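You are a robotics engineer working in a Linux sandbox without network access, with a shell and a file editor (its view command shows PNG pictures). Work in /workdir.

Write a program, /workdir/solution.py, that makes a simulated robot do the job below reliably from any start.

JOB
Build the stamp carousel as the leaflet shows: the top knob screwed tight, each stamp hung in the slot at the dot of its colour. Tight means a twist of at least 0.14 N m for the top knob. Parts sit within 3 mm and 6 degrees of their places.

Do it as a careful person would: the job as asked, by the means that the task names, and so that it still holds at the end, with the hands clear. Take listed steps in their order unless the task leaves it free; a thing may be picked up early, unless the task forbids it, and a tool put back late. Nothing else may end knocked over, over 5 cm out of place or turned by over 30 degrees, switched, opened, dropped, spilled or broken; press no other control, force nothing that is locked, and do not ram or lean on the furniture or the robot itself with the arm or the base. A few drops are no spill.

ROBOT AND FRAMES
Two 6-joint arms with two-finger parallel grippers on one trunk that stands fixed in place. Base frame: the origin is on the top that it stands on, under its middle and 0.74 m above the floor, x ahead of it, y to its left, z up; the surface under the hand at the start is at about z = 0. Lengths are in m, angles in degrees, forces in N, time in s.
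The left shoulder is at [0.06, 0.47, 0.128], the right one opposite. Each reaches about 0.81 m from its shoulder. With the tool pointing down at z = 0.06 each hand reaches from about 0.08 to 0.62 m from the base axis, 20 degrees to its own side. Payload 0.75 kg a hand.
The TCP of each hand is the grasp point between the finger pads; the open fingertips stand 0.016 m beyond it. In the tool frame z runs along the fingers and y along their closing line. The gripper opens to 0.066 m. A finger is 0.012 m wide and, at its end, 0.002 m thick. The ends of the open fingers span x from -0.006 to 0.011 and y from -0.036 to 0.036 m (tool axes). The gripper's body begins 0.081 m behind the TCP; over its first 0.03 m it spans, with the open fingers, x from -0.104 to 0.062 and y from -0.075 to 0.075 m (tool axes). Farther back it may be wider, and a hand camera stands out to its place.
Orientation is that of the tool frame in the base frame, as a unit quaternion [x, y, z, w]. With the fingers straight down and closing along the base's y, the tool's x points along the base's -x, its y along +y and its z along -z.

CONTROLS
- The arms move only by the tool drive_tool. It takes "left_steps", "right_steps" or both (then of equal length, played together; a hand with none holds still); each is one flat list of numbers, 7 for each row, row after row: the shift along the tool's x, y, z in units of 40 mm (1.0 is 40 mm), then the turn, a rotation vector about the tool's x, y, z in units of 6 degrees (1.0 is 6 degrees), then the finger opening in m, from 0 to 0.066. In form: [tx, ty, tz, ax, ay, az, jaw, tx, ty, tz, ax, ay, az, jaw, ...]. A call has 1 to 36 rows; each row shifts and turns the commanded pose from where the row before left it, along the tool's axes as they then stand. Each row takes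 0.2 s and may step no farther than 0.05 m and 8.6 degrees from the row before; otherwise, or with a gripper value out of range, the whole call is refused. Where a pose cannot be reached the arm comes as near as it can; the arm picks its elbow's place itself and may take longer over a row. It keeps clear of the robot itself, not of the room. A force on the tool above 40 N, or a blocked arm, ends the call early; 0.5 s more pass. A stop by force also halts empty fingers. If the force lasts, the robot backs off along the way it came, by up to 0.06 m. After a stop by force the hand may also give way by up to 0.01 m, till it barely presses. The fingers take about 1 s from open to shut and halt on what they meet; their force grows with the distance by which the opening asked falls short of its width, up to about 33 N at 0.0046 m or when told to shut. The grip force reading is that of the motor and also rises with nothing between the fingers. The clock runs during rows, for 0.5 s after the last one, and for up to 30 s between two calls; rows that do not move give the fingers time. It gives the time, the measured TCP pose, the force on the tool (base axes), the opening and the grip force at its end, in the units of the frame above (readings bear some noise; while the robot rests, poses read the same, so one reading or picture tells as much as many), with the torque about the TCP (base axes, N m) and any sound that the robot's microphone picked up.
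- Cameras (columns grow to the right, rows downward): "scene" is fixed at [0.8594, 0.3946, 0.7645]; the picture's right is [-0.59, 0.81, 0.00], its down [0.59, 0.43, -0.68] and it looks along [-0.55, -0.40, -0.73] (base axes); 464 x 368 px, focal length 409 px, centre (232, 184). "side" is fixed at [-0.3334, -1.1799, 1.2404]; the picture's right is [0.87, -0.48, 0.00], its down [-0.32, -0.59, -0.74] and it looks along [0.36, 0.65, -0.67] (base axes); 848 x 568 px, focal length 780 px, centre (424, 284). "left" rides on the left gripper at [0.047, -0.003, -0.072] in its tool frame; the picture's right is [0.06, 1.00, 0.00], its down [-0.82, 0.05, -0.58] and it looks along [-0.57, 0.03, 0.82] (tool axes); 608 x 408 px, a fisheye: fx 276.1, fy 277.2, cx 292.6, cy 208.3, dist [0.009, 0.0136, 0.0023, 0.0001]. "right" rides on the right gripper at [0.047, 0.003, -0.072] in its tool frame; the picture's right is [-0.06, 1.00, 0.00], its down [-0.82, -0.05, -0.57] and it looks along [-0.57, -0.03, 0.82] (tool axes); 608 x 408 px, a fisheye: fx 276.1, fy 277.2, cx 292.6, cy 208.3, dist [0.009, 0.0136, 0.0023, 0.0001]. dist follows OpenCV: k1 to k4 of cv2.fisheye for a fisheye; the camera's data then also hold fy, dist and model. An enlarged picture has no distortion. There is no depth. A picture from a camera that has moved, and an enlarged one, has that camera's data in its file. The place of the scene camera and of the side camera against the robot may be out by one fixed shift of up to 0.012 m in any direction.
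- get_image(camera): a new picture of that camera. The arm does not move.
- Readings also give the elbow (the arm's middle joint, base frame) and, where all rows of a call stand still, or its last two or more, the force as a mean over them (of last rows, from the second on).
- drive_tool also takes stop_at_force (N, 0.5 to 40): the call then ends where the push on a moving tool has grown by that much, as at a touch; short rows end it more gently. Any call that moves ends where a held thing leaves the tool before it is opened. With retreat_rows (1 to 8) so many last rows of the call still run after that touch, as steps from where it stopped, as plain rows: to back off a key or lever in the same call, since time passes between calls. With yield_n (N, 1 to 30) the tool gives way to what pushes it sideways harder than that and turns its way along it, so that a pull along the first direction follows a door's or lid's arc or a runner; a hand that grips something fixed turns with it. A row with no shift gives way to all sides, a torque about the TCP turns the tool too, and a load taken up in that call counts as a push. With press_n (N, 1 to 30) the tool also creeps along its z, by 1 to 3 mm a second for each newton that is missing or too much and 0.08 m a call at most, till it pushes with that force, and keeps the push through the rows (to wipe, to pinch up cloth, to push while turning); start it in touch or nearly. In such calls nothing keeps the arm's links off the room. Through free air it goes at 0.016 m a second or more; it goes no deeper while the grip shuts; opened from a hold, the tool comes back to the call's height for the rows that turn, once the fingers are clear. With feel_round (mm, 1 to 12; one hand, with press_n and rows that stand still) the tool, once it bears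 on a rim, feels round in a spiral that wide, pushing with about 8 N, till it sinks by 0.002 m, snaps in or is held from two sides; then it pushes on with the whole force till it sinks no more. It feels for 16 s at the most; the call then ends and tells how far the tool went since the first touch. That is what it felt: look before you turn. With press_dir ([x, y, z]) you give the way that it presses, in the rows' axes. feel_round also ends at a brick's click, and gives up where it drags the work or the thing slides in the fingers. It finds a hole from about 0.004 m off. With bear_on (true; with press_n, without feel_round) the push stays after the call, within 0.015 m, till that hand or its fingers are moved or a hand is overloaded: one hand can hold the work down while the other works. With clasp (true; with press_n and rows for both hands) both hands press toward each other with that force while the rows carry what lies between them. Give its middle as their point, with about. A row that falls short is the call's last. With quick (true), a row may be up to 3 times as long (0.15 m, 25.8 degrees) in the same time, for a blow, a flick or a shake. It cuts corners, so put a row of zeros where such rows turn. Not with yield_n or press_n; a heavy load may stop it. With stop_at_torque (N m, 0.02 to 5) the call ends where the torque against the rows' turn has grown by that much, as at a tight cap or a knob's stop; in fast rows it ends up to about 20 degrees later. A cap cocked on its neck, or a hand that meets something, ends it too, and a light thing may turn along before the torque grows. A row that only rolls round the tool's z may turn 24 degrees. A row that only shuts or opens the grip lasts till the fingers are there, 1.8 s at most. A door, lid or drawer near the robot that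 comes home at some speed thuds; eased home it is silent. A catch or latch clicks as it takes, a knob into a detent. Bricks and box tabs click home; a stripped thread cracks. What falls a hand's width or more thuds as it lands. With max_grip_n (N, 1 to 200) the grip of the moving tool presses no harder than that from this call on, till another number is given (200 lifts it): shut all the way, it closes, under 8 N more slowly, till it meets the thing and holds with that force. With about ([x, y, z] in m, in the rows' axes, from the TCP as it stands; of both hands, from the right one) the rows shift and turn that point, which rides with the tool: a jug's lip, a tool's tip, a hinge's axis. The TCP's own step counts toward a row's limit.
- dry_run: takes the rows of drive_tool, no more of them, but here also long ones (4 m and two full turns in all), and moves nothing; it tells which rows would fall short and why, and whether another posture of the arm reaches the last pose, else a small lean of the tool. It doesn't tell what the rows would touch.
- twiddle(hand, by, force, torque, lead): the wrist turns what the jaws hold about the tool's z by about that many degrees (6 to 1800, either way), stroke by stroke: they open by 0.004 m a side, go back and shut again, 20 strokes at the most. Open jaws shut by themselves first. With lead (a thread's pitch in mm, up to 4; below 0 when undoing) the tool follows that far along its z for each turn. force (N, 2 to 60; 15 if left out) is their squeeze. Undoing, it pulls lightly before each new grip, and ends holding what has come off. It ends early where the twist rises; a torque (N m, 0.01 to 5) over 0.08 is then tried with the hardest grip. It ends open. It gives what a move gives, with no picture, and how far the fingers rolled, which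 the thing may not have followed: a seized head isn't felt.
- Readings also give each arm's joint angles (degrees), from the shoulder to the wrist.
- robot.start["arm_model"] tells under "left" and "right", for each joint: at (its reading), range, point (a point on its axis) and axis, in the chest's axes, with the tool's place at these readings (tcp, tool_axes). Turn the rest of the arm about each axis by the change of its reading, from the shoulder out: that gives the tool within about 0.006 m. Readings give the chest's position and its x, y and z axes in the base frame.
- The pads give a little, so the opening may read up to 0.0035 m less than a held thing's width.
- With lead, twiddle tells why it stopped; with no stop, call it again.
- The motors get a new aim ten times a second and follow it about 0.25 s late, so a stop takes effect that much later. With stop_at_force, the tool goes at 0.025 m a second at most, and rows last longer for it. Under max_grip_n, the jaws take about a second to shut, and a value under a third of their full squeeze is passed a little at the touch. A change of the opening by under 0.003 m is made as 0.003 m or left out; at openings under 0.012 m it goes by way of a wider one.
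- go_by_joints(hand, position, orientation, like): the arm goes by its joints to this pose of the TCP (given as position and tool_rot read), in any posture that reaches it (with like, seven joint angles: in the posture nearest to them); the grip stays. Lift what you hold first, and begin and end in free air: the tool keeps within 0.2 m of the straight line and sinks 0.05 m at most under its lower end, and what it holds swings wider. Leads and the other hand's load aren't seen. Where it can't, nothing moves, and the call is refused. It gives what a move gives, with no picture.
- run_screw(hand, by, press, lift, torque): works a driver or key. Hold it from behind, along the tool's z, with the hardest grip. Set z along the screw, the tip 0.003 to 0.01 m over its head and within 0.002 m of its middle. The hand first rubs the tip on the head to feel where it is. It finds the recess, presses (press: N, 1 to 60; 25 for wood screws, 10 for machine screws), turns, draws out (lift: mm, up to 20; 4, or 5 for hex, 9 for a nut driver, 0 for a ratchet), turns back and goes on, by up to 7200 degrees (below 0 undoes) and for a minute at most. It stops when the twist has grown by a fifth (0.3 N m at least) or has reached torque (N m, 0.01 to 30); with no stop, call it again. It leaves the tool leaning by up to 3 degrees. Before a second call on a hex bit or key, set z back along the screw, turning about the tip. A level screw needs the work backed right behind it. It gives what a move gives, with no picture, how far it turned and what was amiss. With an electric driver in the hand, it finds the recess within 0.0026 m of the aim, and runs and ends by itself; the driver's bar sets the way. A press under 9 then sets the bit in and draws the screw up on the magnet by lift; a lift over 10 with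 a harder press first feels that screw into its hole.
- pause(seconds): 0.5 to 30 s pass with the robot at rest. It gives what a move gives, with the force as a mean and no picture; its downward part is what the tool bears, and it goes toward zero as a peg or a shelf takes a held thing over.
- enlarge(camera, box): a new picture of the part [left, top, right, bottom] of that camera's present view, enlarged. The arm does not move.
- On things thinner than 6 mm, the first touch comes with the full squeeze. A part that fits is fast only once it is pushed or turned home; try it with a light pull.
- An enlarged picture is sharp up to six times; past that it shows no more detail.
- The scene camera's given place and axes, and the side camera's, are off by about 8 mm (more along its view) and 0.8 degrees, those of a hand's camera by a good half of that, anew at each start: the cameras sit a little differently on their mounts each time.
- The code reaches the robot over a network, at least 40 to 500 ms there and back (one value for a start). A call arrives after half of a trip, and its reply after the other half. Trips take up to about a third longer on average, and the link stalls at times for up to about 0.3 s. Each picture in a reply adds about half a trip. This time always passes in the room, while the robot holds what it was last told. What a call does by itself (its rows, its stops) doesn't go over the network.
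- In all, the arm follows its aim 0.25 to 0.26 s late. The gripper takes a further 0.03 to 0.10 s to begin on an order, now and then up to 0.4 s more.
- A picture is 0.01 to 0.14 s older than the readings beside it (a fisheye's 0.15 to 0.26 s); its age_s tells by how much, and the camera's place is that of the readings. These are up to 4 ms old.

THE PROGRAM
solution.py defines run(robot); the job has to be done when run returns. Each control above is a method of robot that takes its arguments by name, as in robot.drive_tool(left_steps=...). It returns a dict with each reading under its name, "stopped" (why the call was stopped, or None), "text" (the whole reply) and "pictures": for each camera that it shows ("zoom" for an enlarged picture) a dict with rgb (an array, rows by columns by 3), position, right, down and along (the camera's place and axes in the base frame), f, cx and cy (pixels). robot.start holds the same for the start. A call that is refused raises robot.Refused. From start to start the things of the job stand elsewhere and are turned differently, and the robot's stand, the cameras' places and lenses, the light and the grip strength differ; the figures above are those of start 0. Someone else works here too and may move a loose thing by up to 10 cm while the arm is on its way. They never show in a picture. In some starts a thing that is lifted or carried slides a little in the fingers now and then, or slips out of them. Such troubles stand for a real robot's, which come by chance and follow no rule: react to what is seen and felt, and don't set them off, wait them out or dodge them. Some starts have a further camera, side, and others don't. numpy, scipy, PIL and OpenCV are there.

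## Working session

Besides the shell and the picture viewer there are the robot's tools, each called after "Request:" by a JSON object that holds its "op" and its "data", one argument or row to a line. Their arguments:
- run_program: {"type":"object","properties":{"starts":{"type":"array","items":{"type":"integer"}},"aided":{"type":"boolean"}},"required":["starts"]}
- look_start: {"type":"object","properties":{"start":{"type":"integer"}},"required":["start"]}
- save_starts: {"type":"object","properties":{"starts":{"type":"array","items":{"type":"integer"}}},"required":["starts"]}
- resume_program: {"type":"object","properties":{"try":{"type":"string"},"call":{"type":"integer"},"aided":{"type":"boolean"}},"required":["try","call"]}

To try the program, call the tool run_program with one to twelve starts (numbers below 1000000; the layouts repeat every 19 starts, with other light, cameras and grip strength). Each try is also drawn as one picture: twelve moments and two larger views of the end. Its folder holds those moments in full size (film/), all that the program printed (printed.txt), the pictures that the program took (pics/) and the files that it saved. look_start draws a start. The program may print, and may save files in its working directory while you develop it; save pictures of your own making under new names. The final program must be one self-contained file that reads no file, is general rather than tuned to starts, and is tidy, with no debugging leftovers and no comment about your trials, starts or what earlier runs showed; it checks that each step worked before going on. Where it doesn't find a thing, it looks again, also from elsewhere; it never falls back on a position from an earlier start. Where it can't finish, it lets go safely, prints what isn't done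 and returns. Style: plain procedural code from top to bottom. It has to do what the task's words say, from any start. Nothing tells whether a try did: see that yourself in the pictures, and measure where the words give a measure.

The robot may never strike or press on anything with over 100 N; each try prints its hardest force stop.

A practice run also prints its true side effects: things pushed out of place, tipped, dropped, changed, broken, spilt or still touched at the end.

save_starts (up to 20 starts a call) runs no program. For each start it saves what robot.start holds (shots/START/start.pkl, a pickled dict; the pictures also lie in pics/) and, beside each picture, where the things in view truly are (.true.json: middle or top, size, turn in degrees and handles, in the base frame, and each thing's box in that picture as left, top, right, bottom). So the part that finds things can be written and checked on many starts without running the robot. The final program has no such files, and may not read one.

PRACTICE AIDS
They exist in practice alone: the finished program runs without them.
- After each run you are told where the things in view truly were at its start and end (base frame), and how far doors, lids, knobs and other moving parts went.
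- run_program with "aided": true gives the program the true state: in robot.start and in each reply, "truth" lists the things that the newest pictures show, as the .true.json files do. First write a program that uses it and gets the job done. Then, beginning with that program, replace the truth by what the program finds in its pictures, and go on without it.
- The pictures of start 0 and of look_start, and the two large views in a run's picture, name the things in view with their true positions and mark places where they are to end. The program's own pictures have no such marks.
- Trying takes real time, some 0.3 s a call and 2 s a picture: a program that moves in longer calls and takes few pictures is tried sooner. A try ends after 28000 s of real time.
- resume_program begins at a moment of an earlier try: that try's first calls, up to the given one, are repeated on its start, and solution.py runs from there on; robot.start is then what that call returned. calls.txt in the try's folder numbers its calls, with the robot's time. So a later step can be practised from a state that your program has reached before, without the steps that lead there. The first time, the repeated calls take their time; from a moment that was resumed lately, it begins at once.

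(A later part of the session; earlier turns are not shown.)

```bash
cd /workdir && cat src/l_steps.py src/m_run.py
```

```text
# ---------------------------------------------------------------- the steps of the leaflet

STROKE = 280 * DEG
TIGHT, WRIST_FRICTION = 0.14, 0.07  # N m


def spot_cost(spot):
    """How ill a spot suits the carousel: both hands should reach it, with room all round for hanging stamps."""
    names = [name for name in WORLD if name != 'foot' and name not in FITTED and name not in BOARDS]
    way = np.linspace(WORLD['foot'][:3, 3], spot, 12)
    gaps = np.minimum(distances(way + EZ * 0.01, names) - 0.01, [off_board(point) for point in way])
    around = min(distances(spot + np.outer([0.02, 0.06, 0.1], EZ), names))
    right, left = (np.linalg.norm((spot - shoulder(hand))[:2]) for hand in ('right', 'left'))
    shortfalls = np.array([0.12 - around, 0.228 - np.linalg.norm(spot), right - 0.465, 0.7 * (left - 0.545)])
    return np.inf if gaps.min() < min(gaps[0], 0.07) else np.linalg.norm(np.maximum(shortfalls, 0))


def set_foot(robot):
    """Slides the foot, with most of its weight taken, to where both hands can work on it."""
    spots = [np.array([x, y, 0]) for x in np.arange(0.18, 0.36, 0.005) for y in np.arange(-0.12, 0.08, 0.005)]
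    spot = min(spots, key=lambda spot: spot_cost(spot) + 0.01 * np.linalg.norm(spot - WORLD['foot'][:3, 3]))
    if spot_cost(WORLD['foot'][:3, 3]) <= spot_cost(spot) + 0.012:
        return
    ways = ways_to_hold('foot', WORLD['foot'])
    grip = cheapest(ways, ways_to_hold('foot', pose(spot)))[1]
    if grip is None:
        return
    if not grasp(robot, 'foot', grip, ways[grip][1]):
        raise Trouble('the foot has moved')
    hand = grip[0]
    start = tool_now(hand)
    end = pose(spot - frame_of('foot')[:3, 3]) @ start
    for tool in (pose(EZ * 0.016) @ start, pose(EZ * 0.016) @ end, end):
        slide(robot, hand, tool, 0.008, learn=False)
    let_go(robot, hand)
    move_carousel(WORLD['foot'][:3, 3])
    check_carousel(robot, hand)


def rod_lookouts(hand, over):
    """Two tool poses near this one from which the rod's tip shows past the load and the fingers, at a wide angle."""
    arm, spheres, spots = ARMS[hand], carried_spheres(hand), []
    view = dict(arm['lens'], hand=hand, q=arm['q'], width=arm['width'])
    place_camera(view)
    view['clear'] = cv2.erode(without(view, [arm['load']])['clear'], np.ones((17, 17), np.uint8))
    for gap in (0.018, 0.03, 0.045, 0.065):
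        for shift in ring(HULLS[arm['load']][:, 0].max() + gap, -0.045 * (arm['load'] == 'plate'), 48)[0]:
            q, view['camera'] = joints_for(hand, pose(shift) @ over), pose(shift) @ over @ arm['mount']
            sight = unit(apply(WORLD['foot'], EZ * ROD_TIP) - view['camera'][:3, 3])
            can_rise = joints_for(hand, pose((*shift[:2], 0.015)) @ over) is not None
            if q is not None and can_rise and sight @ view['camera'][:3, 2] > 0.55 and \
                    shown_edges(view, 'tip', WORLD['foot'])[3] == 1 and room(hand, q, spheres, WORLD) > 0.01:
                cramped = max(0, 1 - room(hand, q, spheres, all_but('foot', *FITTED)) / 0.05)
                spots.append((shift, sight, np.linalg.norm(shift) + 0.03 * strain(q) + 0.2 * cramped))
    if len(spots) < 2:
        raise Trouble('the rod cannot be seen past the ' + arm['load'])

    def cost(pair):
        shifts, sights, efforts = zip(*pair)
        return 0.06 / (np.linalg.norm(np.cross(*sights)) + 0.01) + 0.4 * np.linalg.norm(sum(shifts)) + sum(efforts)

    tools = [pose(shift) @ over for shift, _, _ in min(combinations(spots, 2), key=cost)]
    return sorted(tools, key=lambda tool: np.linalg.norm((tool - tool_now(hand))[:3, 3]))


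def find_rod(robot, hand, over):
    """Looks at the rod's tip from two sides and returns where it is."""
    views = []
    for tool in rod_lookouts(hand, over):
        travel(robot, hand, tool)
        view = look_closely(robot, hand, apply(WORLD['foot'], EZ * 0.16), 0.018)
        views.append(without(view, [ARMS[hand]['load']]))
    fits = [fit('tip', pose(shift) @ WORLD['foot'], views, (3, 3, 2), 0.01, (*NARROW, 0.4, 0.3))
            for shift in np.vstack([np.zeros(3), np.eye(3), -np.eye(3)]) * 2 * MM]
    frame = max(fits, key=lambda frame: quality('tip', frame, views))
    if quality('tip', frame, views) < 0.5:
        raise Trouble('the rod is not where it was')
    move_carousel(frame[:3, 3])
    return apply(frame, EZ * ROD_TIP)


def hover_over_rod(robot, hand):
    """Brings the load over the rod, and returns the tool's pose there and the rod's tip."""
    arm = ARMS[hand]
    tool = threading_pose(hand, arm['load'], arm['held'])[1]
    if tool is None:
        raise Trouble('the %s cannot be fitted in this grip' % arm['load'])
    tip = pose(find_rod(robot, hand, aligned(hand, tool, pose(apply(WORLD['foot'], EZ * (ROD_TIP + 0.02))))))
    travel(robot, hand, pose(EZ * 0.016) @ aligned(hand, tool, tip))
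    check_load(robot, hand)
    slide(robot, hand, pose(EZ * 0.008) @ aligned(hand, tool, tip))
    arm['way_out'] = pose(EZ * 0.02) @ aligned(hand, tool, tip)
    return tool, tip


def load_height(hand):
    return frame_of(ARMS[hand]['load'])[2, 3]


def catch_rod(robot, hand, tool, tip):
    """Lowers the load until its bore takes the rod; where it sits on the tip, it is tried again a little aside."""
    for aside in [np.zeros(3)] * 2 + list(ring(1.2 * MM, 0, 7)[0][[0, 3, 6, 2, 5, 1, 4]]):
        settle(robot, hand, pose(aside + EZ * 0.003) @ aligned(hand, tool, tip), 0.8 * MM)
        slide(robot, hand, pose(aside - EZ * 0.007) @ aligned(hand, tool, tip), 0.004, learn=False)
        check_load(robot, hand)
        if load_height(hand) < tip[2, 3] - 0.0032:
            return
        slide(robot, hand, pose(aside + EZ * 0.007) @ aligned(hand, tool, tip), learn=False)
    raise Trouble('the %s does not go over the rod' % ARMS[hand]['load'])


def lower_on_rod(robot, hand, tool, tip, height, enough):
    """Lowers the load along the rod toward a height, until it is low enough.

    Where it catches, the hand feels round; where it is wedged, it is eased up and set straight."""
    arm = ARMS[hand]
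    for _ in range(5):
        if load_height(hand) < enough:
            break
        feel_along(robot, hand, aligned(hand, tool, pose((*tip[:2, 3], height))))
        check_load(robot, hand)
        caught_at = load_height(hand)
        if caught_at < enough:
            break
        send(robot, hand, [arm['aim']] * 3, press_n=5, feel_round=2, press_dir=(-tool_now(hand)[2, :3]).tolist())
        synchronise(robot, hand)
        check_load(robot, hand)
        if load_height(hand) < min(caught_at - 0.008, THREAD_END - 0.003):
            tip[:2, 3] = frame_of(arm['load'])[:2, 3]
        elif load_height(hand) >= enough:
            settle(robot, hand, aligned(hand, tool, pose((*tip[:2, 3], load_height(hand) + 0.003))), 0.8 * MM)
    if load_height(hand) >= enough:
        raise Trouble('the %s sticks on the rod' % arm['load'])


def inspect(robot, hand, name):
    """Looks at a part that has been let go on the carousel, and counts it as fitted if it is in its place."""
    if name != 'plate':
        check_carousel(robot, hand)
    note_part(name, [look_at(robot, hand, name, WORLD[name])])


def thread_on(robot, name):
    """Slips a part over the rod and lowers it onto the one below."""
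    hand = bring(robot, name)
    tool, tip = hover_over_rod(robot, hand)
    catch_rod(robot, hand, tool, tip)
    lower_on_rod(robot, hand, tool, tip, THREAD_END - 0.008, THREAD_END - 0.0025)
    lower_on_rod(robot, hand, tool, tip, SEATS[name] - 0.002, SEATS[name] + 0.006)
    let_go(robot, hand)
    inspect(robot, hand, name)


def roll(robot, hand, angle, pace, **options):
    """Turns the tool about its own z, by about pace a row."""
    arm, count = ARMS[hand], int(abs(angle) / pace) + 1
    row = [0, 0, 0, 0, 0, angle / count / (6 * DEG), arm['jaw']]
    reply = robot.drive_tool(**{hand + '_steps': row * count}, **options)
    take_readings(reply, hand)
    arm['order'] = arm['order'] - np.eye(6)[5] * SIDE[hand] * angle
    arm['aim'] = arm['aim'] @ turn(EZ * angle)
    if reply['stopped']:
        synchronise(robot, hand)
    return reply


def stroke_left(hand):
    """How far the wrist can still turn clockwise."""
    return STROKE / 2 + SIDE[hand] * ARMS[hand]['q'][5]


def find_knob(robot, hand):
    """Measures where the knob stands on the rod."""
    view = look_at(robot, hand, 'knob', WORLD['knob'])
    frame = fit('knob', level(WORLD['knob'], WORLD['knob'][2, 3]), [view], (6, 6, 3), 0.3, (*WIDE, 0.5))
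    if not recognised('knob', frame, [view]):
        raise Trouble('the knob is not where it was')
    WORLD['knob'] = level(frame, frame[2, 3])
    move_carousel(frame[:3, 3])


def regrip_knob(robot, hand):
    """Winds the open fingers back and shuts them on the knob, right over the rod and bearing lightly on it."""
    set_jaw(robot, hand, opening_for('knob'))
    roll(robot, hand, stroke_left(hand) - STROKE, 23 * DEG)
    find_knob(robot, hand)
    ARMS[hand]['held'] = hold('knob', 0)
    goal = aligned(hand, tool_now(hand), WORLD['knob'])
    for _ in range(8):
        if np.all(np.abs((inverse(goal) @ tool_now(hand))[:3, 3]) < np.array([0.6, 1.0, 2.0]) * MM):
            break
        slide(robot, hand, goal)
    set_jaw(robot, hand, 0.0)
    if not still_held(hand):
        raise Trouble('the fingers missed the knob')
    slide(robot, hand, pose(-EZ * 0.003) @ tool_now(hand), learn=False)


def tighten(robot, hand):
    """Runs the knob down stroke by stroke and then twists it tight."""
    for _ in range(16):
        resists = roll(robot, hand, stroke_left(hand), 8 * DEG, stop_at_torque=0.1)['stopped']
        regrip_knob(robot, hand)
        if resists and WORLD['knob'][2, 3] < SEATS['knob'] + 2 * MM:
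            twist = 0
            for _ in range(9):
                twist = max(twist, roll(robot, hand, 5 * DEG, DEG)[hand + '_torque'][2])
                if twist > TIGHT + 2 * WRIST_FRICTION:
                    break
            if twist > TIGHT + WRIST_FRICTION:
                return
    raise Trouble('the knob does not come tight')


def screw_on(robot, name):
    """Sets the knob on the rod, unless it is there already, and screws it tight."""
    if is_on_carousel(name):
        hand = grasp_from_above(robot, name, 0)
    else:
        hand = bring(robot, name)
        catch_rod(robot, hand, *hover_over_rod(robot, hand))
    WORLD[name] = frame_of(name)
    ARMS[hand].update(load=None, way_out=None)
    tighten(robot, hand)
    FITTED.append(name)
    back_off(robot, hand)
    check_carousel(robot, hand)


def along_slot(hand, tool, slot, out, rise):
    """The tool's pose that holds the stamp so far outside and above the place in a slot."""
    place = place_of(slot)
    return pose(place[:3, 0] * out + EZ * rise) @ aligned(hand, tool, place)


def look_in_slot(robot, hand, slot):
    """Measures the plate and the held stamp, of which only the head shows while its neck is in a slot."""
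    arm = ARMS[hand]
    view = load_view(robot, hand)
    held = fit('head', arm['held'], [view], (2, 0.7, 2), 0.3, (*NARROW, 0.5))
    if edge_support(view, 'head', held)[0] < 0.5:
        raise Trouble('the %s stamp has slipped in the fingers' % arm['load'])
    arm['held'] = held
    check_carousel(robot, hand)
    arm['way_out'] = along_slot(hand, tool_now(hand), slot, SLOT_RUN, SLOT_RISE)


def enter_slot(robot, hand, slot):
    """Brings the held stamp's neck into a slot."""
    arm = ARMS[hand]
    tool = hanging_pose(hand, arm['load'], place_of(slot), arm['held'])[1]
    if tool is None:
        raise Trouble('the %s stamp cannot be hung in this grip' % arm['load'])
    travel(robot, hand, along_slot(hand, tool, slot, SLOT_RUN, SLOT_RISE))
    check_load(robot, hand)
    check_carousel(robot, hand)
    outer, near, inner = (along_slot(hand, tool, slot, out, SLOT_RISE) for out in (SLOT_RUN, 0.028, 0.004))
    if np.linalg.norm((outer - tool_now(hand))[:3, 3]) > 0.02:
        raise Trouble('the carousel has moved')
    arm['way_out'] = outer
    slide(robot, hand, near, 0.007)
    slide(robot, hand, inner, 0.007, learn=False)


def turn_plate(robot, hand, angle):
    """Turns the plate by the neck of the held stamp."""
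    if angle != 0:
        spins = [WORLD['foot'] @ turn(EZ * angle * f) @ inverse(WORLD['foot'])
                 for f in eased(4 + int(abs(angle) / (3 * DEG)))]
        path = [joints_for(hand, spin @ tool_now(hand)) for spin in spins]
        if any(q is None for q in path):
            raise Trouble('the %s hand cannot turn the plate' % hand)
        run_path(robot, hand, path, False)
        WORLD['plate'], ARMS[hand]['way_out'] = spins[-1] @ WORLD['plate'], spins[-1] @ ARMS[hand]['way_out']
        move_carousel(WORLD['foot'][:3, 3])


def leave(robot, hand):
    """Takes the load back out of the carousel."""
    if ARMS[hand]['way_out'] is not None:
        slide(robot, hand, ARMS[hand]['way_out'], learn=False)
        ARMS[hand]['way_out'] = None


def reach_slot(robot, hand, name):
    """Brings the held stamp's neck into its slot. A slot that is not handy is turned nearer by way of another."""
    for _ in range(7):
        _, slot, angle = next_turn(hand, name, ARMS[hand]['held'])
        enter_slot(robot, hand, slot)
        turn_plate(robot, hand, angle)
        if slot == name:
            return
        look_in_slot(robot, hand, slot)
        leave(robot, hand)
    raise Trouble('the plate does not turn')


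def hang(robot, name):
    """Hangs a stamp in the slot at its dot. One that hangs badly is set right."""
    if is_on_carousel(name):
        hand = grasp_from_above(robot, name, 45 * DEG)
        ARMS[hand]['way_out'] = along_slot(hand, tool_now(hand), name, SLOT_RUN, SLOT_RISE)
        slide(robot, hand, pose(EZ * 0.006) @ tool_now(hand), learn=False)
    else:
        hand = bring(robot, name)
        reach_slot(robot, hand, name)
    for _ in range(4):
        look_in_slot(robot, hand, name)
        if (inverse(place_of(name)) @ frame_of(name) @ pose(EZ * HEAD_UNDERSIDE))[0, 3] < 0.7 * MM:
            break
        slide(robot, hand, along_slot(hand, tool_now(hand), name, -1.2 * MM, 0.005), 0.007, learn=False)
    slide(robot, hand, along_slot(hand, tool_now(hand), name, -0.8 * MM, -0.5 * MM), 0.007, learn=False)
    let_go(robot, hand)
    inspect(robot, hand, name)


# ---------------------------------------------------------------- the job

ATTEMPTS = 7


def lower_and_let_go(robot, hand):
    """Lowers the load right where it is, until it bears on something."""
    tool = tool_now(hand)
    feel_along(robot, hand, pose(-EZ * apply(tool, carried_spheres(hand)[:, :3])[:, 2].min()) @ tool)
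    let_go(robot, hand)


def set_aside(robot, hand):
    """Puts the load down on the nearest free spot that its grip allows, or where it came from."""
    arm = ARMS[hand]
    name = arm['load']
    if name != 'foot':
        measure_load(robot, hand)
        spots = sorted(free_spots(name), key=lambda spot: np.linalg.norm(spot - tool_now(hand)[:3, 3]))
        rests = [pose(spot) for spot in spots] + [arm['source']]
        if name != 'plate':
            rests += [lying_at(name, spot, heading) for spot in spots[:4] for heading in np.arange(8) * 45 * DEG]
        for rest in rests:
            tool = best_pose(hand, name, arm['part'], rest, arm['held'])[1]
            if tool is not None and route(hand, pose(LIFT) @ tool):
                put_down(robot, hand, rest)
                return
    lower_and_let_go(robot, hand)


def free_hands(robot):
    """Backs out of the work, puts down what is held and takes both hands out of the way."""
    for hand, arm in ARMS.items():
        if arm['load'] and not still_held(hand):
            arm.update(load=None, way_out=None)
        if arm['jaw'] == 0 and not arm['load']:
            set_jaw(robot, hand, opening_for(arm['part']))
            slide(robot, hand, raised(hand, tool_now(hand), tool_now(hand)[2, 3] + 0.03))
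        leave(robot, hand)
        if arm['load']:
            set_aside(robot, hand)
        park(robot, hand)


def view_from_above(robot, hand):
    """A picture of the whole carousel, placed by its plate, or None."""
    park(robot, other_hand(hand))
    ARMS[hand]['jaw'] = OPEN
    outward = unit((WORLD['foot'][:3, 3] - shoulder(hand)) * [1, 1, 0])
    for back, height, pitch in ((0.075, 0.27, 15), (0.1, 0.25, 8), (0.13, 0.24, 0), (0.17, 0.24, -8)):
        path = route(hand, pointing_down(apply(WORLD['foot'], EZ * height) - back * outward,
                                         np.arctan2(outward[1], outward[0]), pitch * DEG))
        if path:
            run_path(robot, hand, path, True)
            view = look_closely(robot, hand, WORLD['plate'][:3, 3], 0.095)
            plate = locate_carousel(WORLD['plate'], [view])
            if plate is not None:
                return without(dict(view, camera=WORLD['plate'] @ inverse(plate) @ view['camera']), ['dish', 'knob'])
    return None


def check_stamps(robot):
    """Looks down on the carousel from both sides; a stamp that has left its place no longer counts as fitted."""
    unchecked = [name for name in STAMPS if name in FITTED]
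    for hand in sorted(SIDE, key=lambda hand: not ARMS[hand]['busy']):
        view = view_from_above(robot, hand) if unchecked else None
        for name in [name for name in unchecked if view and edge_support(view, 'head', place_of(name))[1] > 0.95]:
            unchecked.remove(name)
            FITTED.remove(name)
            note_part(name, [view])


def carry_out(robot, name):
    """Does the leaflet's step for one part. After a mishap it frees the hands, looks again and starts afresh."""
    step = hang if name in STAMPS else screw_on if name == 'knob' else thread_on
    for attempt in range(ATTEMPTS):
        try:
            if attempt or name not in WORLD or 'foot' not in WORLD or any(arm['jaw'] == 0 for arm in ARMS.values()):
                free_hands(robot)
                look_again(robot, name, attempt)
            if 'plate' not in FITTED and (attempt or not FITTED) and not is_on_carousel(name):
                set_foot(robot)
            if name not in FITTED:
                step(robot, name)
            if name in FITTED:
                return True
            print('The %s is not in its place yet.' % name)
        except Exception as trouble:
            print('Trying again:', trouble)
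    return False


def build(robot):
    raise_hands(robot)
    survey(robot)
    if not all(carry_out(robot, name) for name in STACK):
        return
    hung = STAMPS
    for _ in range(3):
        hung = [name for name in hung if name in FITTED or carry_out(robot, name)]
        if any(arm['jaw'] == 0 for arm in ARMS.values()):
            free_hands(robot)
        check_stamps(robot)
        if all(name in FITTED for name in hung):
            return


def run(robot):
    for stage in (build, free_hands):
        try:
            stage(robot)
        except Exception as trouble:
            print('Stopped:', trouble)
    undone = [name for name in STACK + STAMPS if name not in FITTED]
    print('Not fitted: ' + ', '.join(undone) if undone else 'The carousel is built.')
```

```bash
cd /workdir && cat src/g_room.py src/h_survey.py src/i_carousel.py
```

```text
# ---------------------------------------------------------------- room to move

WORLD = {}  # The pose of each thing that is known and not in a hand.
LOOSE_THINGS_TOP = 0.09

# Cylinders (radius, bottom, top) in mm that enclose each thing.
HULLS = {name: np.array(parts) * MM for name, parts in {
    'foot': [(60, 0, 13), (40, 0, 16), (15, 0, 18), (4, 0, 167)], 'column': [(11, 0, 60)], 'bearing': [(16, 0, 10)],
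    'plate': [(80, 0, 7), (13, 0, 24)], 'collar': [(10, 0, 20)], 'dish': [(27, 0, 16), (8, 0, 20)],
    'knob': [(9, 0, 6), (15, 6, 22)], 'stamp': [(15, 0, 16), (4.5, 0, 64), (12, 44, 64)]}.items()}


def all_but(*names):
    return [name for name in WORLD if name not in names]


def frame_of(name):
    for hand, arm in ARMS.items():
        if arm['load'] == name:
            return tool_now(hand) @ arm['held']
    return WORLD[name]


def outside(*excesses):
    """Signed distance from a shape that is bounded in several directions at right angles."""
    excesses = np.array(excesses)
    return np.linalg.norm(np.maximum(excesses, 0), axis=0) + np.minimum(excesses.max(0), 0)


def distances(points, names):
    """How far each point is from the nearest of these things."""
    result = np.ones(len(points))
    for name in names:
        x, y, z = apply(inverse(WORLD[name]), points).T
        if name in BOARDS:
            gaps = [outside(np.abs(x) - BOARDS[name][0], np.abs(y) - BOARDS[name][1], z - BOARD_TOP)]
        elif name == 'leaflet':
            before = unit(np.array([LEAFLET_LEAN, -LEAFLET_HEIGHT])) @ [z, x + LEAFLET_DEPTH / 2]
            gaps = [outside(np.max([before, z - LEAFLET_HEIGHT, x - LEAFLET_DEPTH / 2], axis=0),
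                            np.abs(y) - LEAFLET_WIDTH / 2) - 6 * MM]
        else:
            gaps = [outside(np.hypot(x, y) - radius, np.maximum(bottom - z, z - top))
                    for radius, bottom, top in HULLS[kind(name)]]
        result = np.min([result] + gaps, axis=0)
    return result


def hand_spheres(width):
    """Middles (tool frame) and radii of spheres that cover the fingers, the gripper's body and its camera."""
    sections = np.array([(16, -1, 9, 0, 2), (-15, -13, 15, 3, 16), (-35, -18, 17, 6, 25), (-45, -21, 28, 8, 29),
                         (-58, -23, 30, 9, 34), (-80, -25, 20, 9, 40)])
    spheres = []
    for z in (16, 10, 3, -5, -15, -25, -35, -45, -58, -70):
        x_low, x_high, y_in, y_out = (np.interp(-z, -sections[:, 0], column) for column in sections.T[1:])
        spheres += [(x, side * (y + width / 2 / MM), z, 0) for x in np.linspace(x_low, x_high, 3)
                    for y in (y_in, y_out) for side in (1, -1)]
    spheres += [(x, y, z, 10) for x in np.linspace(-94, 52, 9) for y in np.linspace(-65, 65, 8) for z in (-91, -115)
                if z == -91 or abs(y) > 60 or x < -90 or x > 50]
    spheres += [(47, 0, -76, 16), (0, 0, -150, 55), (0, 0, -200, 45)]
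    return np.array(spheres) * MM


def load_spheres(name, held):
    points = np.vstack([ring(r, height, max(8, int(r / 0.002)))[0] for radius, bottom, top in HULLS[kind(name)]
                        for r in np.arange(radius, 0.003, -0.013)
                        for height in np.linspace(bottom, top, 2 + int((top - bottom) / 0.015))])
    return np.column_stack([apply(held, points), np.zeros(len(points))])


def robot_distances(points):
    """Distances from the trunk and the arms' stands."""
    gaps = [np.hypot(points[:, 0], points[:, 1]) - 0.062]
    for hand in SIDE:
        away = np.linalg.norm(points[:, :2] - shoulder(hand)[:2], axis=1)
        gaps += [outside(away - 0.105, points[:, 2] - 0.025), outside(away - 0.075, points[:, 2] - 0.18)]
    return np.min(gaps, axis=0)


def room(hand, q, spheres, names):
    """The least gap between the arm, at these readings, and the table, the robot and the named things."""
    tool = true_tool(hand, q)
    forearm = apply(links(hand, q)[1], np.outer([0.1, 0.17, 0.24], EX))
    points, radii = np.vstack([apply(tool, spheres[:, :3]), forearm]), np.r_[spheres[:, 3], np.full(3, 0.045)]
    near = [name for name in names if name == 'leaflet' or np.linalg.norm(WORLD[name][:2, 3] - tool[:2, 3]) < 0.3]
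    return (np.min([distances(points, near), robot_distances(points), points[:, 2]], axis=0) - radii).min()


def carried_spheres(hand):
    arm = ARMS[hand]
    spheres = hand_spheres(max(arm['jaw'], arm['width']))
    return np.vstack([spheres, load_spheres(arm['load'], arm['held'])]) if arm['load'] else spheres


def raised(hand, tool, height):
    """The tool pose lifted to at least this height, drawn in toward the shoulder if need be."""
    inward = unit((shoulder(hand) - tool[:3, 3]) * [1, 1, 0])
    for drawn in (0, 0.03, 0.06, 0.1, 0.15, -0.05, -0.1) if height > tool[2, 3] else ():
        result = pose(EZ * (height - tool[2, 3]) + drawn * inward) @ tool
        if joints_for(hand, result) is not None:
            return result
    return tool


def route(hand, goal):
    """Joint angles along a way up, over and down to the goal that keeps clear of everything, or None."""
    start, spheres = tool_now(hand), carried_spheres(hand)
    if joints_for(hand, goal) is None:
        return None
    gaps = [room(hand, q, spheres, WORLD) for q in (ARMS[hand]['q'], joints_for(hand, goal))]
    if gaps[1] < 0:
        return None

    def clear(path, margin):
        """Near its ends, a way may be as tight as they are."""
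        for q in [a + f * (b - a) for a, b in zip(path, path[1:]) for f in (0.5, 1)]:
            aways = [np.linalg.norm((true_tool(hand, q) - tool)[:3, 3]) for tool in (start, goal)]
            wanted = [min(gap + 0.7 * away, max(gap, 0) + 4 * abs(margin) * away) - 2 * MM
                      for gap, away in zip(gaps, aways)]
            if room(hand, q, spheres, WORLD) < min(margin, *wanted):
                return False
        return True

    least = max(start[2, 3], goal[2, 3]) - 5 * MM
    if np.linalg.norm(goal[:2, 3] - start[:2, 3]) > 0.06:
        least = max(least, LOOSE_THINGS_TOP + max(tool[2, 3] - apply(tool, spheres[:, :3])[:, 2].min()
                                                  for tool in (start, goal)))
    corners = [(raised(hand, start, height), raised(hand, goal, height)) for height in np.arange(least, 0.37, 0.04)]
    detours = [pair for first, second in corners for aside in map(pose, ring(0.07, 0, 6)[0])
               for pair in ((aside @ first, second), (first, aside @ second))]
    roomy, tight = (0.007, 0.02, 0.007), (min(gaps[0], 0.005) - 2 * MM, 0.01, min(gaps[1], 0.005) - 2 * MM)
    for ways, margins in ((corners, roomy), (corners, tight), (detours, tight)):
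        for first, second in ways:
            up = [] if first is start else straight_path(hand, start, first)
            down = [] if second is goal else straight_path(hand, second, goal)
            if up is not None and down is not None and joints_for(hand, second) is not None:
                over = swing_path(hand, up[-1] if up else ARMS[hand]['q'], joints_for(hand, second))
                if all(map(clear, (up, over, down), margins)):
                    return up + over + down
    return None


def run_path(robot, hand, path, learn):
    if path is None:
        raise Trouble('there is no free way for the %s hand' % hand)
    stopped = follow(robot, hand, path, learn)['stopped']
    if stopped:
        aim_is_lost(hand)
        raise Trouble(stopped)


def travel(robot, hand, goal):
    run_path(robot, hand, route(hand, goal), True)


def slide(robot, hand, goal, stride=0.012, learn=True):
    """Moves slowly along a straight line and returns by how much the tool falls short."""
    run_path(robot, hand, straight_path(hand, tool_now(hand), goal, stride), learn)
    return difference(tool_now(hand), goal)


def feel_along(robot, hand, goal):
    """Moves slowly along a straight line until the tool is there or meets resistance."""
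    path = straight_path(hand, tool_now(hand), goal, 0.006)
    if path and follow(robot, hand, path, False, stop_at_force=14)['stopped']:
        aim_is_lost(hand)


def settle(robot, hand, goal, tolerance):
    """Slides to the goal, and again until the tool is over it within the tolerance."""
    for _ in range(4):
        short = slide(robot, hand, goal)
        if np.linalg.norm(short[:2]) < tolerance and abs(short[2]) < 1.5 * MM:
            break


def set_jaw(robot, hand, opening):
    ARMS[hand]['jaw'] = opening
    send(robot, hand, [ARMS[hand]['aim']] * 3)


def strain(q):
    """A cost for postures near the ends of the joints' ranges or with a stretched arm."""
    return (np.maximum(0, np.r_[45 * DEG - q[2], q[2] - 150 * DEG, abs(q[3]) - 45 * DEG, 30 * DEG - q[4],
                                q[4] - 112 * DEG, abs(q[5]) - 120 * DEG] / (25 * DEG)) ** 2).sum() + 0.05 * abs(q[5])


# ---------------------------------------------------------------- looking round

# Tool x, y (toward the arm's own side), z, yaw and pitch for a look over one half of the table.
LOOKOUTS = ((0.17, 0.09, 0.31, -20, 0), (0.24, 0.17, 0.25, -55, 0), (0.31, 0.22, 0.31, -95, 0),
            (0.34, 0.33, 0.31, -90, 20), (0.36, 0.30, 0.31, -165, 20), (0.24, 0.34, 0.31, 0, 20),
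            (0.32, 0.20, 0.31, 70, 15))


def lookout(hand, x, y, z, yaw, pitch):
    return pointing_down((x, y * SIDE[hand], z), yaw * SIDE[hand] * DEG, pitch * DEG)


def parking_pose(hand):
    return lookout(hand, 0.27, 0.43, 0.31, -20, 0)


def park(robot, hand):
    if np.linalg.norm((tool_now(hand) - parking_pose(hand))[:3, 3]) > 0.03:
        if route(hand, parking_pose(hand)) is None:
            slide(robot, hand, pose(EZ * 0.03) @ tool_now(hand))
        travel(robot, hand, parking_pose(hand))


def raise_hands(robot):
    for hand in SIDE:
        set_up_arm(robot, hand)
        aim = ARMS[hand]['aim']
        inward = unit((shoulder(hand) - aim[:3, 3]) * [1, 1, 0])
        send(robot, hand, [pose(EZ * max(0, 0.3 - aim[2, 3]) + 0.1 * inward) @ aim])
        synchronise(robot, hand)
    for hand in SIDE:
        park(robot, hand)


def look_round(robot, hand, variation=0):
    """Pictures of the hand's half of the table; each variation takes them from other places."""
    park(robot, other_hand(hand))
    ARMS[hand]['jaw'] = OPEN
    views, shift = [], np.array([0.04, -0.04, 0, 25, 5]) * (0, 1, -1)[variation % 3]
    for spot in LOOKOUTS:
        path = route(hand, lookout(hand, *(spot + shift)))
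        if path:
            run_path(robot, hand, path, True)
            views.append(look(robot, hand))
    park(robot, hand)
    return views


def survey(robot):
    """Calibrates both arms and finds everything on the table."""
    views = []
    for hand in SIDE:
        own = look_round(robot, hand)
        calibrate_mount(hand, own)
        for view in own:
            place_camera(view)
        learn_table_colour(hand, own)
        views += own
    large = calibrate_roughly(views)
    find_all(views, ['foot'])
    for hand in SIDE:
        learn_table_colour(hand, views)
    find_all(views, SEARCH_ORDER)
    calibrate_finely(views, large)
    for name in WORLD:
        WORLD[name] = refine(name, WORLD[name], best_views(views, name, WORLD[name]))[1]
    if 'plate' in WORLD:
        read_dots(views)


def review(views, current):
    """Checks each thing against new pictures and looks for those that have gone; current is the part in work."""
    base = base_part()
    if 'foot' in WORLD and locate_carousel(WORLD[base], views) is None:
        guesses = candidates(plan_of(views, TABLE_AREA), base, 4)
        if not any(locate_carousel(guess, best_views(views, base, guess)) is not None for guess in guesses):
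            return False
    if 'foot' in WORLD and current != 'foot' and current not in FITTED and (current in STACK or 'plate' in FITTED):
        note_part(current, best_views(views, current, place_of(current)))
    for name in [name for name in STACK + STAMPS if name in WORLD and name not in FITTED and not is_on_carousel(name)]:
        showing = best_views(views, name, WORLD[name])
        if showing and np.linalg.norm(showing[0]['camera'][:2, 3] - WORLD[name][:2, 3]) < 0.25:
            merit, WORLD[name] = refine(name, WORLD[name], showing)
            if merit < 0.3:
                del WORLD[name]
    missing = [name for name in SEARCH_ORDER if name not in WORLD]
    find_all(views, missing, current if len({view['hand'] for view in views}) == len(SIDE) else None)
    if 'plate' in WORLD and 'plate' not in FITTED and not is_on_carousel('plate') and 'plate' in missing:
        read_dots(views)
    return all(name in WORLD for name in ('foot', current))


def look_again(robot, current, variation):
    """Seeks the carousel and the part with the hand that worked last and, unless that does at once, with both."""
    hand = max(SIDE, key=lambda hand: ARMS[hand]['busy'])
    views = look_round(robot, hand, variation)
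    if variation < 2 and review(views, current):
        return
    if not review(views + look_round(robot, other_hand(hand), variation), current):
        raise Trouble('the %s cannot be found' % ('carousel' if current in WORLD else title(current)))


# ---------------------------------------------------------------- the carousel

SEATS = {'column': 0.02, 'bearing': 0.08, 'plate': 0.09, 'collar': 0.114, 'dish': 0.134, 'knob': 0.155}
HANG_RADIUS, HEAD_UNDERSIDE = 0.0618, 0.044
FITTED = []  # The parts that are on the carousel.
SLOTS = {}  # For each stamp, the number of its slot, counted from the plate's x.


def slot_place(plate, heading):
    """The pose of a stamp that hangs at this angle from the plate's x."""
    return plate @ turn(EZ * heading) @ pose((HANG_RADIUS, 0, PLATE_THICKNESS - HEAD_UNDERSIDE))


def place_of(name):
    if name in STAMPS:
        return slot_place(WORLD['plate'], SLOTS[name] * 45 * DEG)
    place = pose((*WORLD['foot'][:2, 3], SEATS[name]))
    return place @ pose(rotation=WORLD[name][:3, :3]) if name == 'plate' and name in FITTED else place


def move_carousel(point):
    """Notes that the rod stands at this point, with everything that is on it."""
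    WORLD['foot'] = pose((*point[:2], 0))
    for name in FITTED:
        WORLD[name] = place_of(name)


def dot_misses(plate, views):
    """For each stamp and slot, how far the dot's colour is from the stamp's; zero where no view shows the dot."""
    misses = np.zeros((len(STAMPS), 8))
    for slot, dot in enumerate(dot_middles()):
        shown = []
        for view in views:
            pixels = project(view, apply(plate, ring(3.5 * MM, 0, 10)[0] + dot))
            shown += list(tints(view, pixels)[sample(view['clear'], pixels) > 0.9])
        if len(shown) > 5:
            misses[:, slot] = [np.log(1 + paint_miss(name, np.median(shown, axis=0))) for name in STAMPS]
    return misses


def read_dots(views):
    """Notes which slot is whose. Until all its dots have been seen, the plate counts as not found."""
    misses = dot_misses(WORLD['plate'], best_views(views, 'plate', WORLD['plate']))
    if misses.any(0).all():
        SLOTS.update(zip(STAMPS, linear_sum_assignment(misses)[1]))
    else:
        del WORLD['plate']


def fit_plate(guess, views):
    """The pose of the plate on the rod. It has turned by whole slots only if its dots clearly say so."""
    fits = [fit('plate', guess @ turn(EZ * angle * DEG), views, (8, 8, 2), (1.5, 1.5, 10), WIDE)
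            for angle in (0, -11, 11, 22)]
    plate = max(fits, key=lambda frame: evidence('plate', frame, views))
    plate = plate @ turn(EZ * np.round(difference(plate, guess)[5] / (45 * DEG)) * 45 * DEG)
    misses = dot_misses(plate, views)
    costs = [sum(misses[k, (SLOTS[name] + step) % 8] for k, name in enumerate(STAMPS)) + 4 * (step > 0)
             for step in range(8)]
    return plate @ turn(EZ * np.argmin(costs) * 45 * DEG)


def base_part():
    """The part by which the carousel is best seen from above."""
    return 'plate' if 'plate' in FITTED else 'foot'


def locate_carousel(guess, views):
    """Fits the carousel near the guess and notes where it is. Returns its base part's pose, or None."""
    name = base_part()
    hiding = FITTED[3:] if name == 'plate' else FITTED
    if np.linalg.norm(guess[:3, 3] - WORLD[name][:3, 3]) > 0.01:
        hiding = []
    views = [without(view, hiding + [arm['load'] for arm in ARMS.values() if arm['load']]) for view in views]
    frame = fit_plate(guess, views) if name == 'plate' else fit(name, guess, views, (10, 10, 1.5), 0.5, WIDE)
    supports, shares = np.transpose([edge_support(view, name, frame) for view in views])
    if supports @ shares < 0.45 * max(shares.sum(), 0.1):
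        return None
    WORLD[name] = frame
    move_carousel(frame[:3, 3])
    return frame


def check_carousel(robot, hand):
    frame = locate_carousel(WORLD[base_part()], [look(robot, hand)])
    if frame is None:
        raise Trouble('the carousel is not where it was')
    return frame


def seen_on_carousel(name, views):
    """The part's pose if the views show it on the rod or in its slot, else None."""
    place = place_of(name)
    if name in STAMPS:
        shape, shift = 'head', (4, 4, 0.7)
        guesses = [place @ pose((out * MM, aside * MM, 0)) for out in (-2, 0, 3, 6, 10, 15) for aside in (-1, 1)]
    else:
        shape, shift = name, (1, 1, 4)
        guesses = [pose(EZ * rise) @ place for rise in np.arange(0, ROD_TIP - place[2, 3], 0.005)]
    if name == 'plate':
        guesses = [guess @ turn(EZ * angle * DEG) for guess in guesses[::2] for angle in range(0, 45, 9)]
    frame = max((fit(shape, guess, views, shift, 1.5, NARROW) for guess in guesses),
                key=lambda frame: quality(shape, frame, views))
    if not recognised(name, frame, views, shape):
        return None
    return fit_plate(frame, views) if name == 'plate' else frame


def is_mounted(name, frame):
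    """Whether a part in this pose sits on the rod or hangs in a slot."""
    return 'foot' in WORLD and middle(name, frame)[2] > 0.048 and not is_lying(frame) and \
        np.linalg.norm((frame - WORLD['foot'])[:2, 3]) < (0.085 if name in STAMPS else 0.006)


def is_on_carousel(name):
    return name in WORLD and is_mounted(name, WORLD[name])


def note_part(name, views):
    """Notes where on the carousel the views show the part, and counts it as fitted if that is its place."""
    frame = seen_on_carousel(name, views)
    if frame is None:
        if is_on_carousel(name):
            del WORLD[name]
        return
    WORLD[name] = frame
    height = EZ * HEAD_UNDERSIDE * (name in STAMPS)
    miss = apply(inverse(place_of(name)) @ frame, height) - height
    home = miss[0] < 1.5 * MM if name in STAMPS else miss[2] < 2.2 * MM
    if home and np.abs(miss).max() < 3.2 * MM and name != 'knob':
        WORLD[name] = level(frame, frame[2, 3])
        FITTED.append(name)
        move_carousel(WORLD['foot'][:3, 3])
```

```bash
cd /workdir && cat src/e_find.py; cat probe/p4.py; echo ------; cat probe/p7.py; cat dev/ed.py
```

```text
# ---------------------------------------------------------------- finding things

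CELL, LAYER = 0.002, 0.006
TABLE_AREA = np.array([(0.04, -0.62), (0.72, 0.62)])
PERCHES = {'foot': (0.06, 0.014), 'plate': (0.078, PLATE_THICKNESS)}  # Radius and top of what a part can land on.
SEARCH_ORDER = ('leaflet', *BOARDS, 'foot', 'plate', 'dish', 'knob', 'collar', 'blue', 'green', 'purple', 'red',
                'yellow', 'orange', 'white', 'bearing', 'brown', 'column')


def plan_of(views, area, floor=0.0):
    """A map of the area, for things that rest at about the floor's height. It is filled in layer by layer."""
    x, y = (np.arange(low, high, CELL) for low, high in np.transpose(area))
    return dict(views=views, floor=floor, cells=np.dstack(np.meshgrid(x, y)), layers={}, paints={})


def layer_of(plan, index):
    """Edge directions and tints at one height. Only what is at this height agrees between the views."""
    if index not in plan['layers']:
        rows, columns = plan['cells'].shape[:2]
        sparse = cv2.resize(plan['cells'], (columns // 4, rows // 4), interpolation=cv2.INTER_LINEAR)
        points = np.dstack([sparse, np.full(sparse.shape[:2], plan['floor'] + index * LAYER)])
        total, weights = np.zeros((rows, columns, 8), np.float32), 0.02
        for view in plan['views']:
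            sight = view['camera'][:3, 3] - points
            steepness = (unit(sight)[..., 2] ** 2 * 0.3 / np.linalg.norm(sight, axis=2)) ** 2
            spots = cv2.resize(np.dstack([project(view, points), steepness]).astype(np.float32), (columns, rows))
            weight = (sample(view['clear'], spots[..., :2]) * spots[..., 2])[..., None]
            total[..., :2] += weight * grain(sample(view['lab'], spots[..., :2]), 0.7, 1.2)
            total[..., 2:] += weight * tints(view, spots[..., :2])
            weights = weights + weight
        plan['layers'][index] = cv2.GaussianBlur(total / weights, (0, 0), 0.8).astype(np.float16)
    return plan['layers'][index]


def stances(name):
    """The ways in which a thing can rest, as poses over the origin."""
    def spun(frame, step, end, start=0):
        return [turn(EZ * angle * DEG) @ frame for angle in np.arange(start, end, step)]

    if name == 'leaflet':
        return spun(pose(), 2, 31, -30)
    if name in BOARDS:
        return spun(pose(), 3, 46, -45)
    if name == 'foot':
        return [pose()]
    rest = pose(EZ * BOARD_TOP / 2)
    if name == 'plate':
        return spun(pose(EZ * SEATS[name]) if name in FITTED else rest, 5, 45)
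    radius, height = SECTIONS[kind(name)].max(0)
    result = [rest]
    if name in ('knob', 'dish'):
        result.append(rest @ pose(EZ * height) @ turn(EX * np.pi))
    slope = 4 * DEG if name in STAMPS else 0
    lying = pose(EZ * (radius + 2 * MM)) @ turn(EY * (np.pi / 2 + slope)) @ pose(-EZ * height / 2)
    return result + spun(lying, 12, 180 if name in EITHER_WAY_UP else 360)


def gathered(image, points, values):
    """For each cell, the sum over the points around it of the image times the point's value."""
    cells = np.round(points[:, :2] / CELL).astype(int)
    half = np.abs(cells).max()
    kernel = np.zeros((2 * half + 1, 2 * half + 1), np.float32)
    np.add.at(kernel, (cells[:, 1] + half, cells[:, 0] + half), values)
    return cv2.filter2D(image.astype(np.float32), -1, kernel, borderType=cv2.BORDER_CONSTANT)


def likeness(plan, name, stance):
    """For each cell, how well the map matches the thing resting there."""
    points, tangents = outline(name, apply(inverse(stance), np.array([0.01, 0.0, 1.0])), CELL / 2)
    points, tangents = apply(stance, points), tangents @ stance[:3, :3].T
    flat = np.abs(tangents[:, 2]) < 0.5
    points, values = points[flat], doubled(unit(np.cross(tangents[flat], EZ))) / flat.sum()
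    layers = np.round(points[:, 2] / LAYER).astype(int)
    score = sum(gathered(layer_of(plan, index)[..., c], points[layers == index], values[layers == index, c])
                for index in np.unique(layers) for c in (0, 1))
    if name in PAINTS:
        points = apply(stance, patch(name))
        index = round(points[:, 2].mean() / LAYER)
        if (name, index) not in plan['paints']:
            plan['paints'] = {(name, index): paint_match(name, layer_of(plan, index)[..., 2:])}
        score *= 0.2 + 0.8 * gathered(plan['paints'][name, index], points, 1 / len(points))
    return score


def free_cells(plan, name):
    """The cells in which to seek a thing: a loose one within reach of a hand that looked, and not inside another."""
    points = np.dstack([plan['cells'], np.full(plan['cells'].shape[:2], plan['floor'] + 0.014)]).reshape(-1, 3)
    free = np.ones(len(points), bool)
    if name in STACK + STAMPS and name not in FITTED:
        hands = {view['hand'] for view in plan['views']}
        free = np.min([np.linalg.norm((points - shoulder(hand))[:, :2], axis=1) for hand in hands], axis=0) < 0.64
        free &= robot_distances(points) > -0.01
        free[free] = distances(points[free], all_but(name, *BOARDS)) > 2 * MM
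    return free.reshape(plan['cells'].shape[:2])


def candidates(plan, name, count):
    """The most likely poses of a thing: so many standing, and as many lying if it can lie."""
    result, free = [], free_cells(plan, name)
    for lying in (False, True):
        ways = [stance for stance in stances(name) if is_lying(stance) == lying]
        if ways:
            scores = np.array([likeness(plan, name, stance) for stance in ways])
            best = scores.max(0) * free
            for _ in range(count):
                row, column = np.unravel_index(best.argmax(), best.shape)
                spot = pose((*plan['cells'][row, column], plan['floor']))
                result.append(spot @ ways[scores[:, row, column].argmax()])
                cv2.circle(best, (int(column), int(row)), 10, -1, -1)
    return result


def best_views(views, name, frame):
    """The few views that show most of the thing, and from nearest."""
    merits = [shown_edges(view, name, frame)[3] / np.linalg.norm(view['camera'][:3, 3] - frame[:3, 3]) ** 3
              for view in views]
    return [views[i] for i in np.argsort(merits)[::-1][:5] if merits[i] > 0.25 * max(merits)]


def off_board(point):
    """How far a point lies outside the nearest board's border, seen from above; negative on a board."""
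    gaps = [outside(*(np.abs(apply(inverse(WORLD[name]), point)[:2]) - BOARDS[name]))
            for name in BOARDS if name in WORLD]
    return min(gaps, default=1.0)


def perches_under(name, frame):
    """Which of the foot and the plate a small thing lies over."""
    offsets = {perch: middle(name, frame) - WORLD[perch][:3, 3] for perch in PERCHES if perch in WORLD}
    return [perch for perch, (x, y, z) in offsets.items()
            if name not in PERCHES and z > 0 and np.hypot(x, y) < PERCHES[perch][0]]


def resting(name, frame, support):
    """The nearest pose in which a thing rests on a level support."""
    radius, height = SECTIONS[kind(name)].max(0)
    centre, axis = middle(name, frame), frame[:3, 2]
    if not is_lying(frame):
        rise, level_axis = height / 2, EZ * np.sign(axis[2])
    elif name in STAMPS:
        rise, level_axis = 0.0135, unit(unit(axis * [1, 1, 0]) - 0.07 * EZ)
    else:
        rise, level_axis = radius, unit(axis * [1, 1, 0])
    return pose((*centre[:2], support + rise)) @ turn(np.cross(axis, level_axis)) @ pose(rotation=frame[:3, :3]) \
        @ pose(-EZ * height / 2)


def settled(name, frame):
    """The pose made level if it leans too little to be propped on a board's edge, and kept out of what bears it."""
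    radius, height = SECTIONS[kind(name)].max(0)
    centre = middle(name, frame)
    if not is_lying(frame) and centre[2] < 0.06 and np.linalg.norm(frame[:2, 2]) < 0.6 * BOARD_TOP / (2 * radius):
        frame = resting(name, frame, centre[2] - height / 2)
    downhill = unit(frame[2, 2] * frame[:3, 2] - EZ)
    lowest = np.array([apply(frame, EZ * z) + r * downhill for r, z in SECTIONS[kind(name)]])
    depths = [BOARD_TOP * (off_board(point) < -4 * MM) - point[2] for point in lowest]
    return pose(EZ * max(0, *depths, *-distances(lowest, perches_under(name, frame)))) @ frame


def variants(name, frame):
    """Poses to start a fit from, each with the spreads of its place and its tilt: level ones, then propped ones."""
    radius, height = SECTIONS[kind(name)].max(0)
    centre = pose(middle(name, frame))
    if is_mounted(name, frame):
        return [(frame, (4, 4, 4), (4, 4, 4))]
    frames = [frame] + [flipped(name, frame)] * (name in ('dish', 'knob') and not is_lying(frame))
    if centre[2, 3] > 0.06 or perches_under(name, frame):
        return [(f, (10, 10, 3), (6, 6, 10)) for f in frames]
    gap = off_board(centre[:3, 3])
    result = [(resting(name, resting(name, f, 0), BOARD_TOP * (gap < 5 * MM)), (20, 20, 1.5), (0.7, 0.7, 10))
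              for f in frames]
    if -6 * MM < gap < 4 * MM + max(radius, is_lying(frame) * height / 2):
        if name in ('bearing', 'dish', 'knob') and not is_lying(frame):
            frames += [centre @ turn(lean) @ inverse(centre) @ resting(name, f, BOARD_TOP / 2)
                       for f in frames for lean in ring(20 * DEG, 0, 5)[0]]
        result += [(f, (20, 20, 4), (10, 10, 10)) for f in frames]
    return result


def bore_darkness(frame, views, length=0.0):
    """How much darker the mouth of a bore looks than the face around it, at whichever end each view sees."""
    total, weights = 0.0, 0.02
    for view in views:
        eye = apply(inverse(frame), view['camera'][:3, 3])
        end = length * (eye[2] > length / 2)
        points = np.vstack([ring(radius, end, 8)[0] for radius in (1.5 * MM, 6.7 * MM)])
        shades = tints(view, project(view, apply(frame, points)))[:, :3]
        weight = unit(eye - EZ * end)[2] ** 2
        total, weights = total + weight * (np.median(shades[8:]) - np.median(shades[:8])), weights + weight
    return total / weights


def streaks(frame, views):
    """How much more the picture is streaked along the column within its outline than beside it."""
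    total, axis = 0.0, apply(frame, line(EZ * 0.006, EZ * 0.054, 0.004)[0])
    for view in views:
        across = unit(np.cross(frame[:3, 2], view['camera'][:3, 3] - frame[:3, 3]))
        points = axis[:, None] + np.outer(np.arange(-18, 19, 2) * MM, across)
        pixels = project(view, points)
        normals = unit(project(view, points + 1e-4 * frame[:3, 2]) - pixels)[..., ::-1] * [1, -1]
        strength = (sample(view['grain'], pixels) * doubled(normals)).sum(-1).mean(0)
        total += strength[4:-4].mean() - np.r_[strength[:3], strength[-3:]].mean()
    return total / max(len(views), 1)


def refine_column(guess, views):
    """The mirroring column has a faint outline and false edges, so its streaks and its dark bore count too."""
    def merit(frame):
        darkness = np.clip(bore_darkness(frame, views, 0.06), 0, 0.8)
        return quality('column', frame, views) + (0.5 * streaks(frame, views) + 0.1 * darkness - 0.1 if is_lying(frame)
                                                  else 0.5 * darkness - 0.15)

    centre, side = pose(middle('column', guess)), np.cross(EZ, guess[:3, 2])
    frames = [fit('column', start, views, shift, tilt, reaches) for start, shift, tilt in variants('column', guess)
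              for reaches in (WIDE, NARROW)]
    if is_lying(guess) and max(quality('column', frame, views) for frame in frames) > 0.18:
        for aside, angle in product(np.arange(-12, 13, 3) * MM, np.array([-7, 0, 7]) * DEG):
            moved = pose(side * aside) @ centre @ turn(EZ * angle) @ inverse(centre) @ guess
            start, shift, tilt = variants('column', moved)[0]
            frames.append(fit('column', start, views, shift, tilt, (3, *NARROW)))
    frame = max(frames, key=lambda frame: merit(frame) - 0.1 * (0.05 < abs(frame[2, 2]) < 0.995))
    return merit(frame), settled('column', frame)


def refine(name, guess, views):
    """The quality and the pose of the best fit of a resting thing that is near the guess."""
    if name == 'column':
        return refine_column(guess, views)
    if name not in STACK + STAMPS:
        frames = [fit(name, guess, views, (20, 20, 0.5), (0.2, 0.2, 5), reaches) for reaches in (WIDE, NARROW)]
        return max(((quality(name, frame, views), frame) for frame in frames), key=lambda pair: pair[0])
    fits = [(fit(name, start, views, shift, tilt, reaches), 0.9 if tilt[0] > 1 and is_lying(guess) else 1)
            for start, shift, tilt in variants(name, guess) for reaches in (WIDE, NARROW)]
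    frames = [frame for frame, _ in sorted(fits, key=lambda pair: -pair[1] * evidence(name, pair[0], views))]
    if name == 'knob' and any(frame[2, 2] < -0.5 for frame in frames):
        boss_up = bore_darkness(next(frame for frame in frames if frame[2, 2] < -0.5), views) > 0.25
        frames.sort(key=lambda frame: (frame[2, 2] < 0) != boss_up)
    return quality(name, frames[0], views), settled(name, frames[0])


def tumbled(name, guess, views):
    """The best fit of a thing that lies about where the guess does, but may lean any way."""
    centre = pose(EZ * SECTIONS[kind(name)][:, 1].max() / 2)
    leans = np.vstack([ring(tilt, 0, 1 + int(10 * np.sin(tilt)))[0] for tilt in np.linspace(0, np.pi, 9)])
    frames = [fit(name, guess @ centre @ turn(lean) @ inverse(centre), views, 10, 15, (12, *WIDE)) for lean in leans]
    return max(frames, key=lambda frame: evidence(name, frame, views))


def find(plan, name):
    """The quality and the pose of the best fit of a thing in the mapped area."""
    fits = [refine(name, guess, best_views(plan['views'], name, guess))
            for guess in candidates(plan, name, 2 if name in PAINTS and name != 'column' else 5)]
    return max(fits, key=lambda pair: pair[0])


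def find_all(views, names, needed=None):
    """Enters these things in WORLD as far as the views show them. For the needed one, a faint likeness will do."""
    plan = plan_of(views, TABLE_AREA)
    for name in names:
        WORLD.pop(name, None)
    for name in sorted(names, key=SEARCH_ORDER.index):
        fits = [find(plan, name)]
        if fits[0][0] < 0.45 and name in STACK + STAMPS and name != 'plate':
            fits += [find(plan_of(views, WORLD[perch][:2, 3] + [[-0.112], [0.112]],
                                  WORLD[perch][2, 3] + top - BOARD_TOP / 2), name)
                     for perch, (_, top) in PERCHES.items() if perch in WORLD]
        merit, frame = max(fits, key=lambda pair: pair[0])
        if merit > (0.15 if name == needed else 0.3):
            WORLD[name] = frame


ATTEMPTS=5
_run=run
def run(robot):
    try: _run(Spy(robot)); finish()
    except Exception as e: finish(e)
------
ATTEMPTS=5
_run=run; DROP=[]
def dropper(hand,pre,robot,name):
    if name in DROP:
        DROP.remove(name); rng=DBG['rng']
        slide(robot,hand,raised(hand,tool_now(hand),tool_now(hand)[2,3]+rng.uniform(.005,.045)))
        log('DROPPING',name,fmt(frame_of(name)[:3,3]/MM,0))
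        set_jaw(robot,hand,min(.066,2*GRIPS[ARMS[hand]['part']][1]+.005))
        slide(robot,hand,raised(hand,tool_now(hand),tool_now(hand)[2,3]+.03)); set_jaw(robot,hand,0.0)
        raise Trouble('dropped '+name)
wrap('bring',dropper)
def run(robot):
    rng=DBG['rng']=np.random.default_rng(int(abs(robot.start['left_position'][0])*1e4+abs(robot.start['right_position'][1])*1e8))
    DROP.extend([*rng.choice(STACK,2,replace=False),rng.choice(STAMPS)])
    try: _run(Spy(robot)); finish()
    except Exception as e: finish(e)
def sub(f,a,b):
    f='/workdir/src/'+f; s=open(f).read(); assert s.count(a)==1,(f,a,s.count(a)); open(f,'w').write(s.replace(a,b))
def cut(f,a,b,new):
    f='/workdir/src/'+f; s=open(f).read(); i=s.index(a); j=s.index(b,i+1) if b else len(s); open(f,'w').write(s[:i]+new+s[j:])
```

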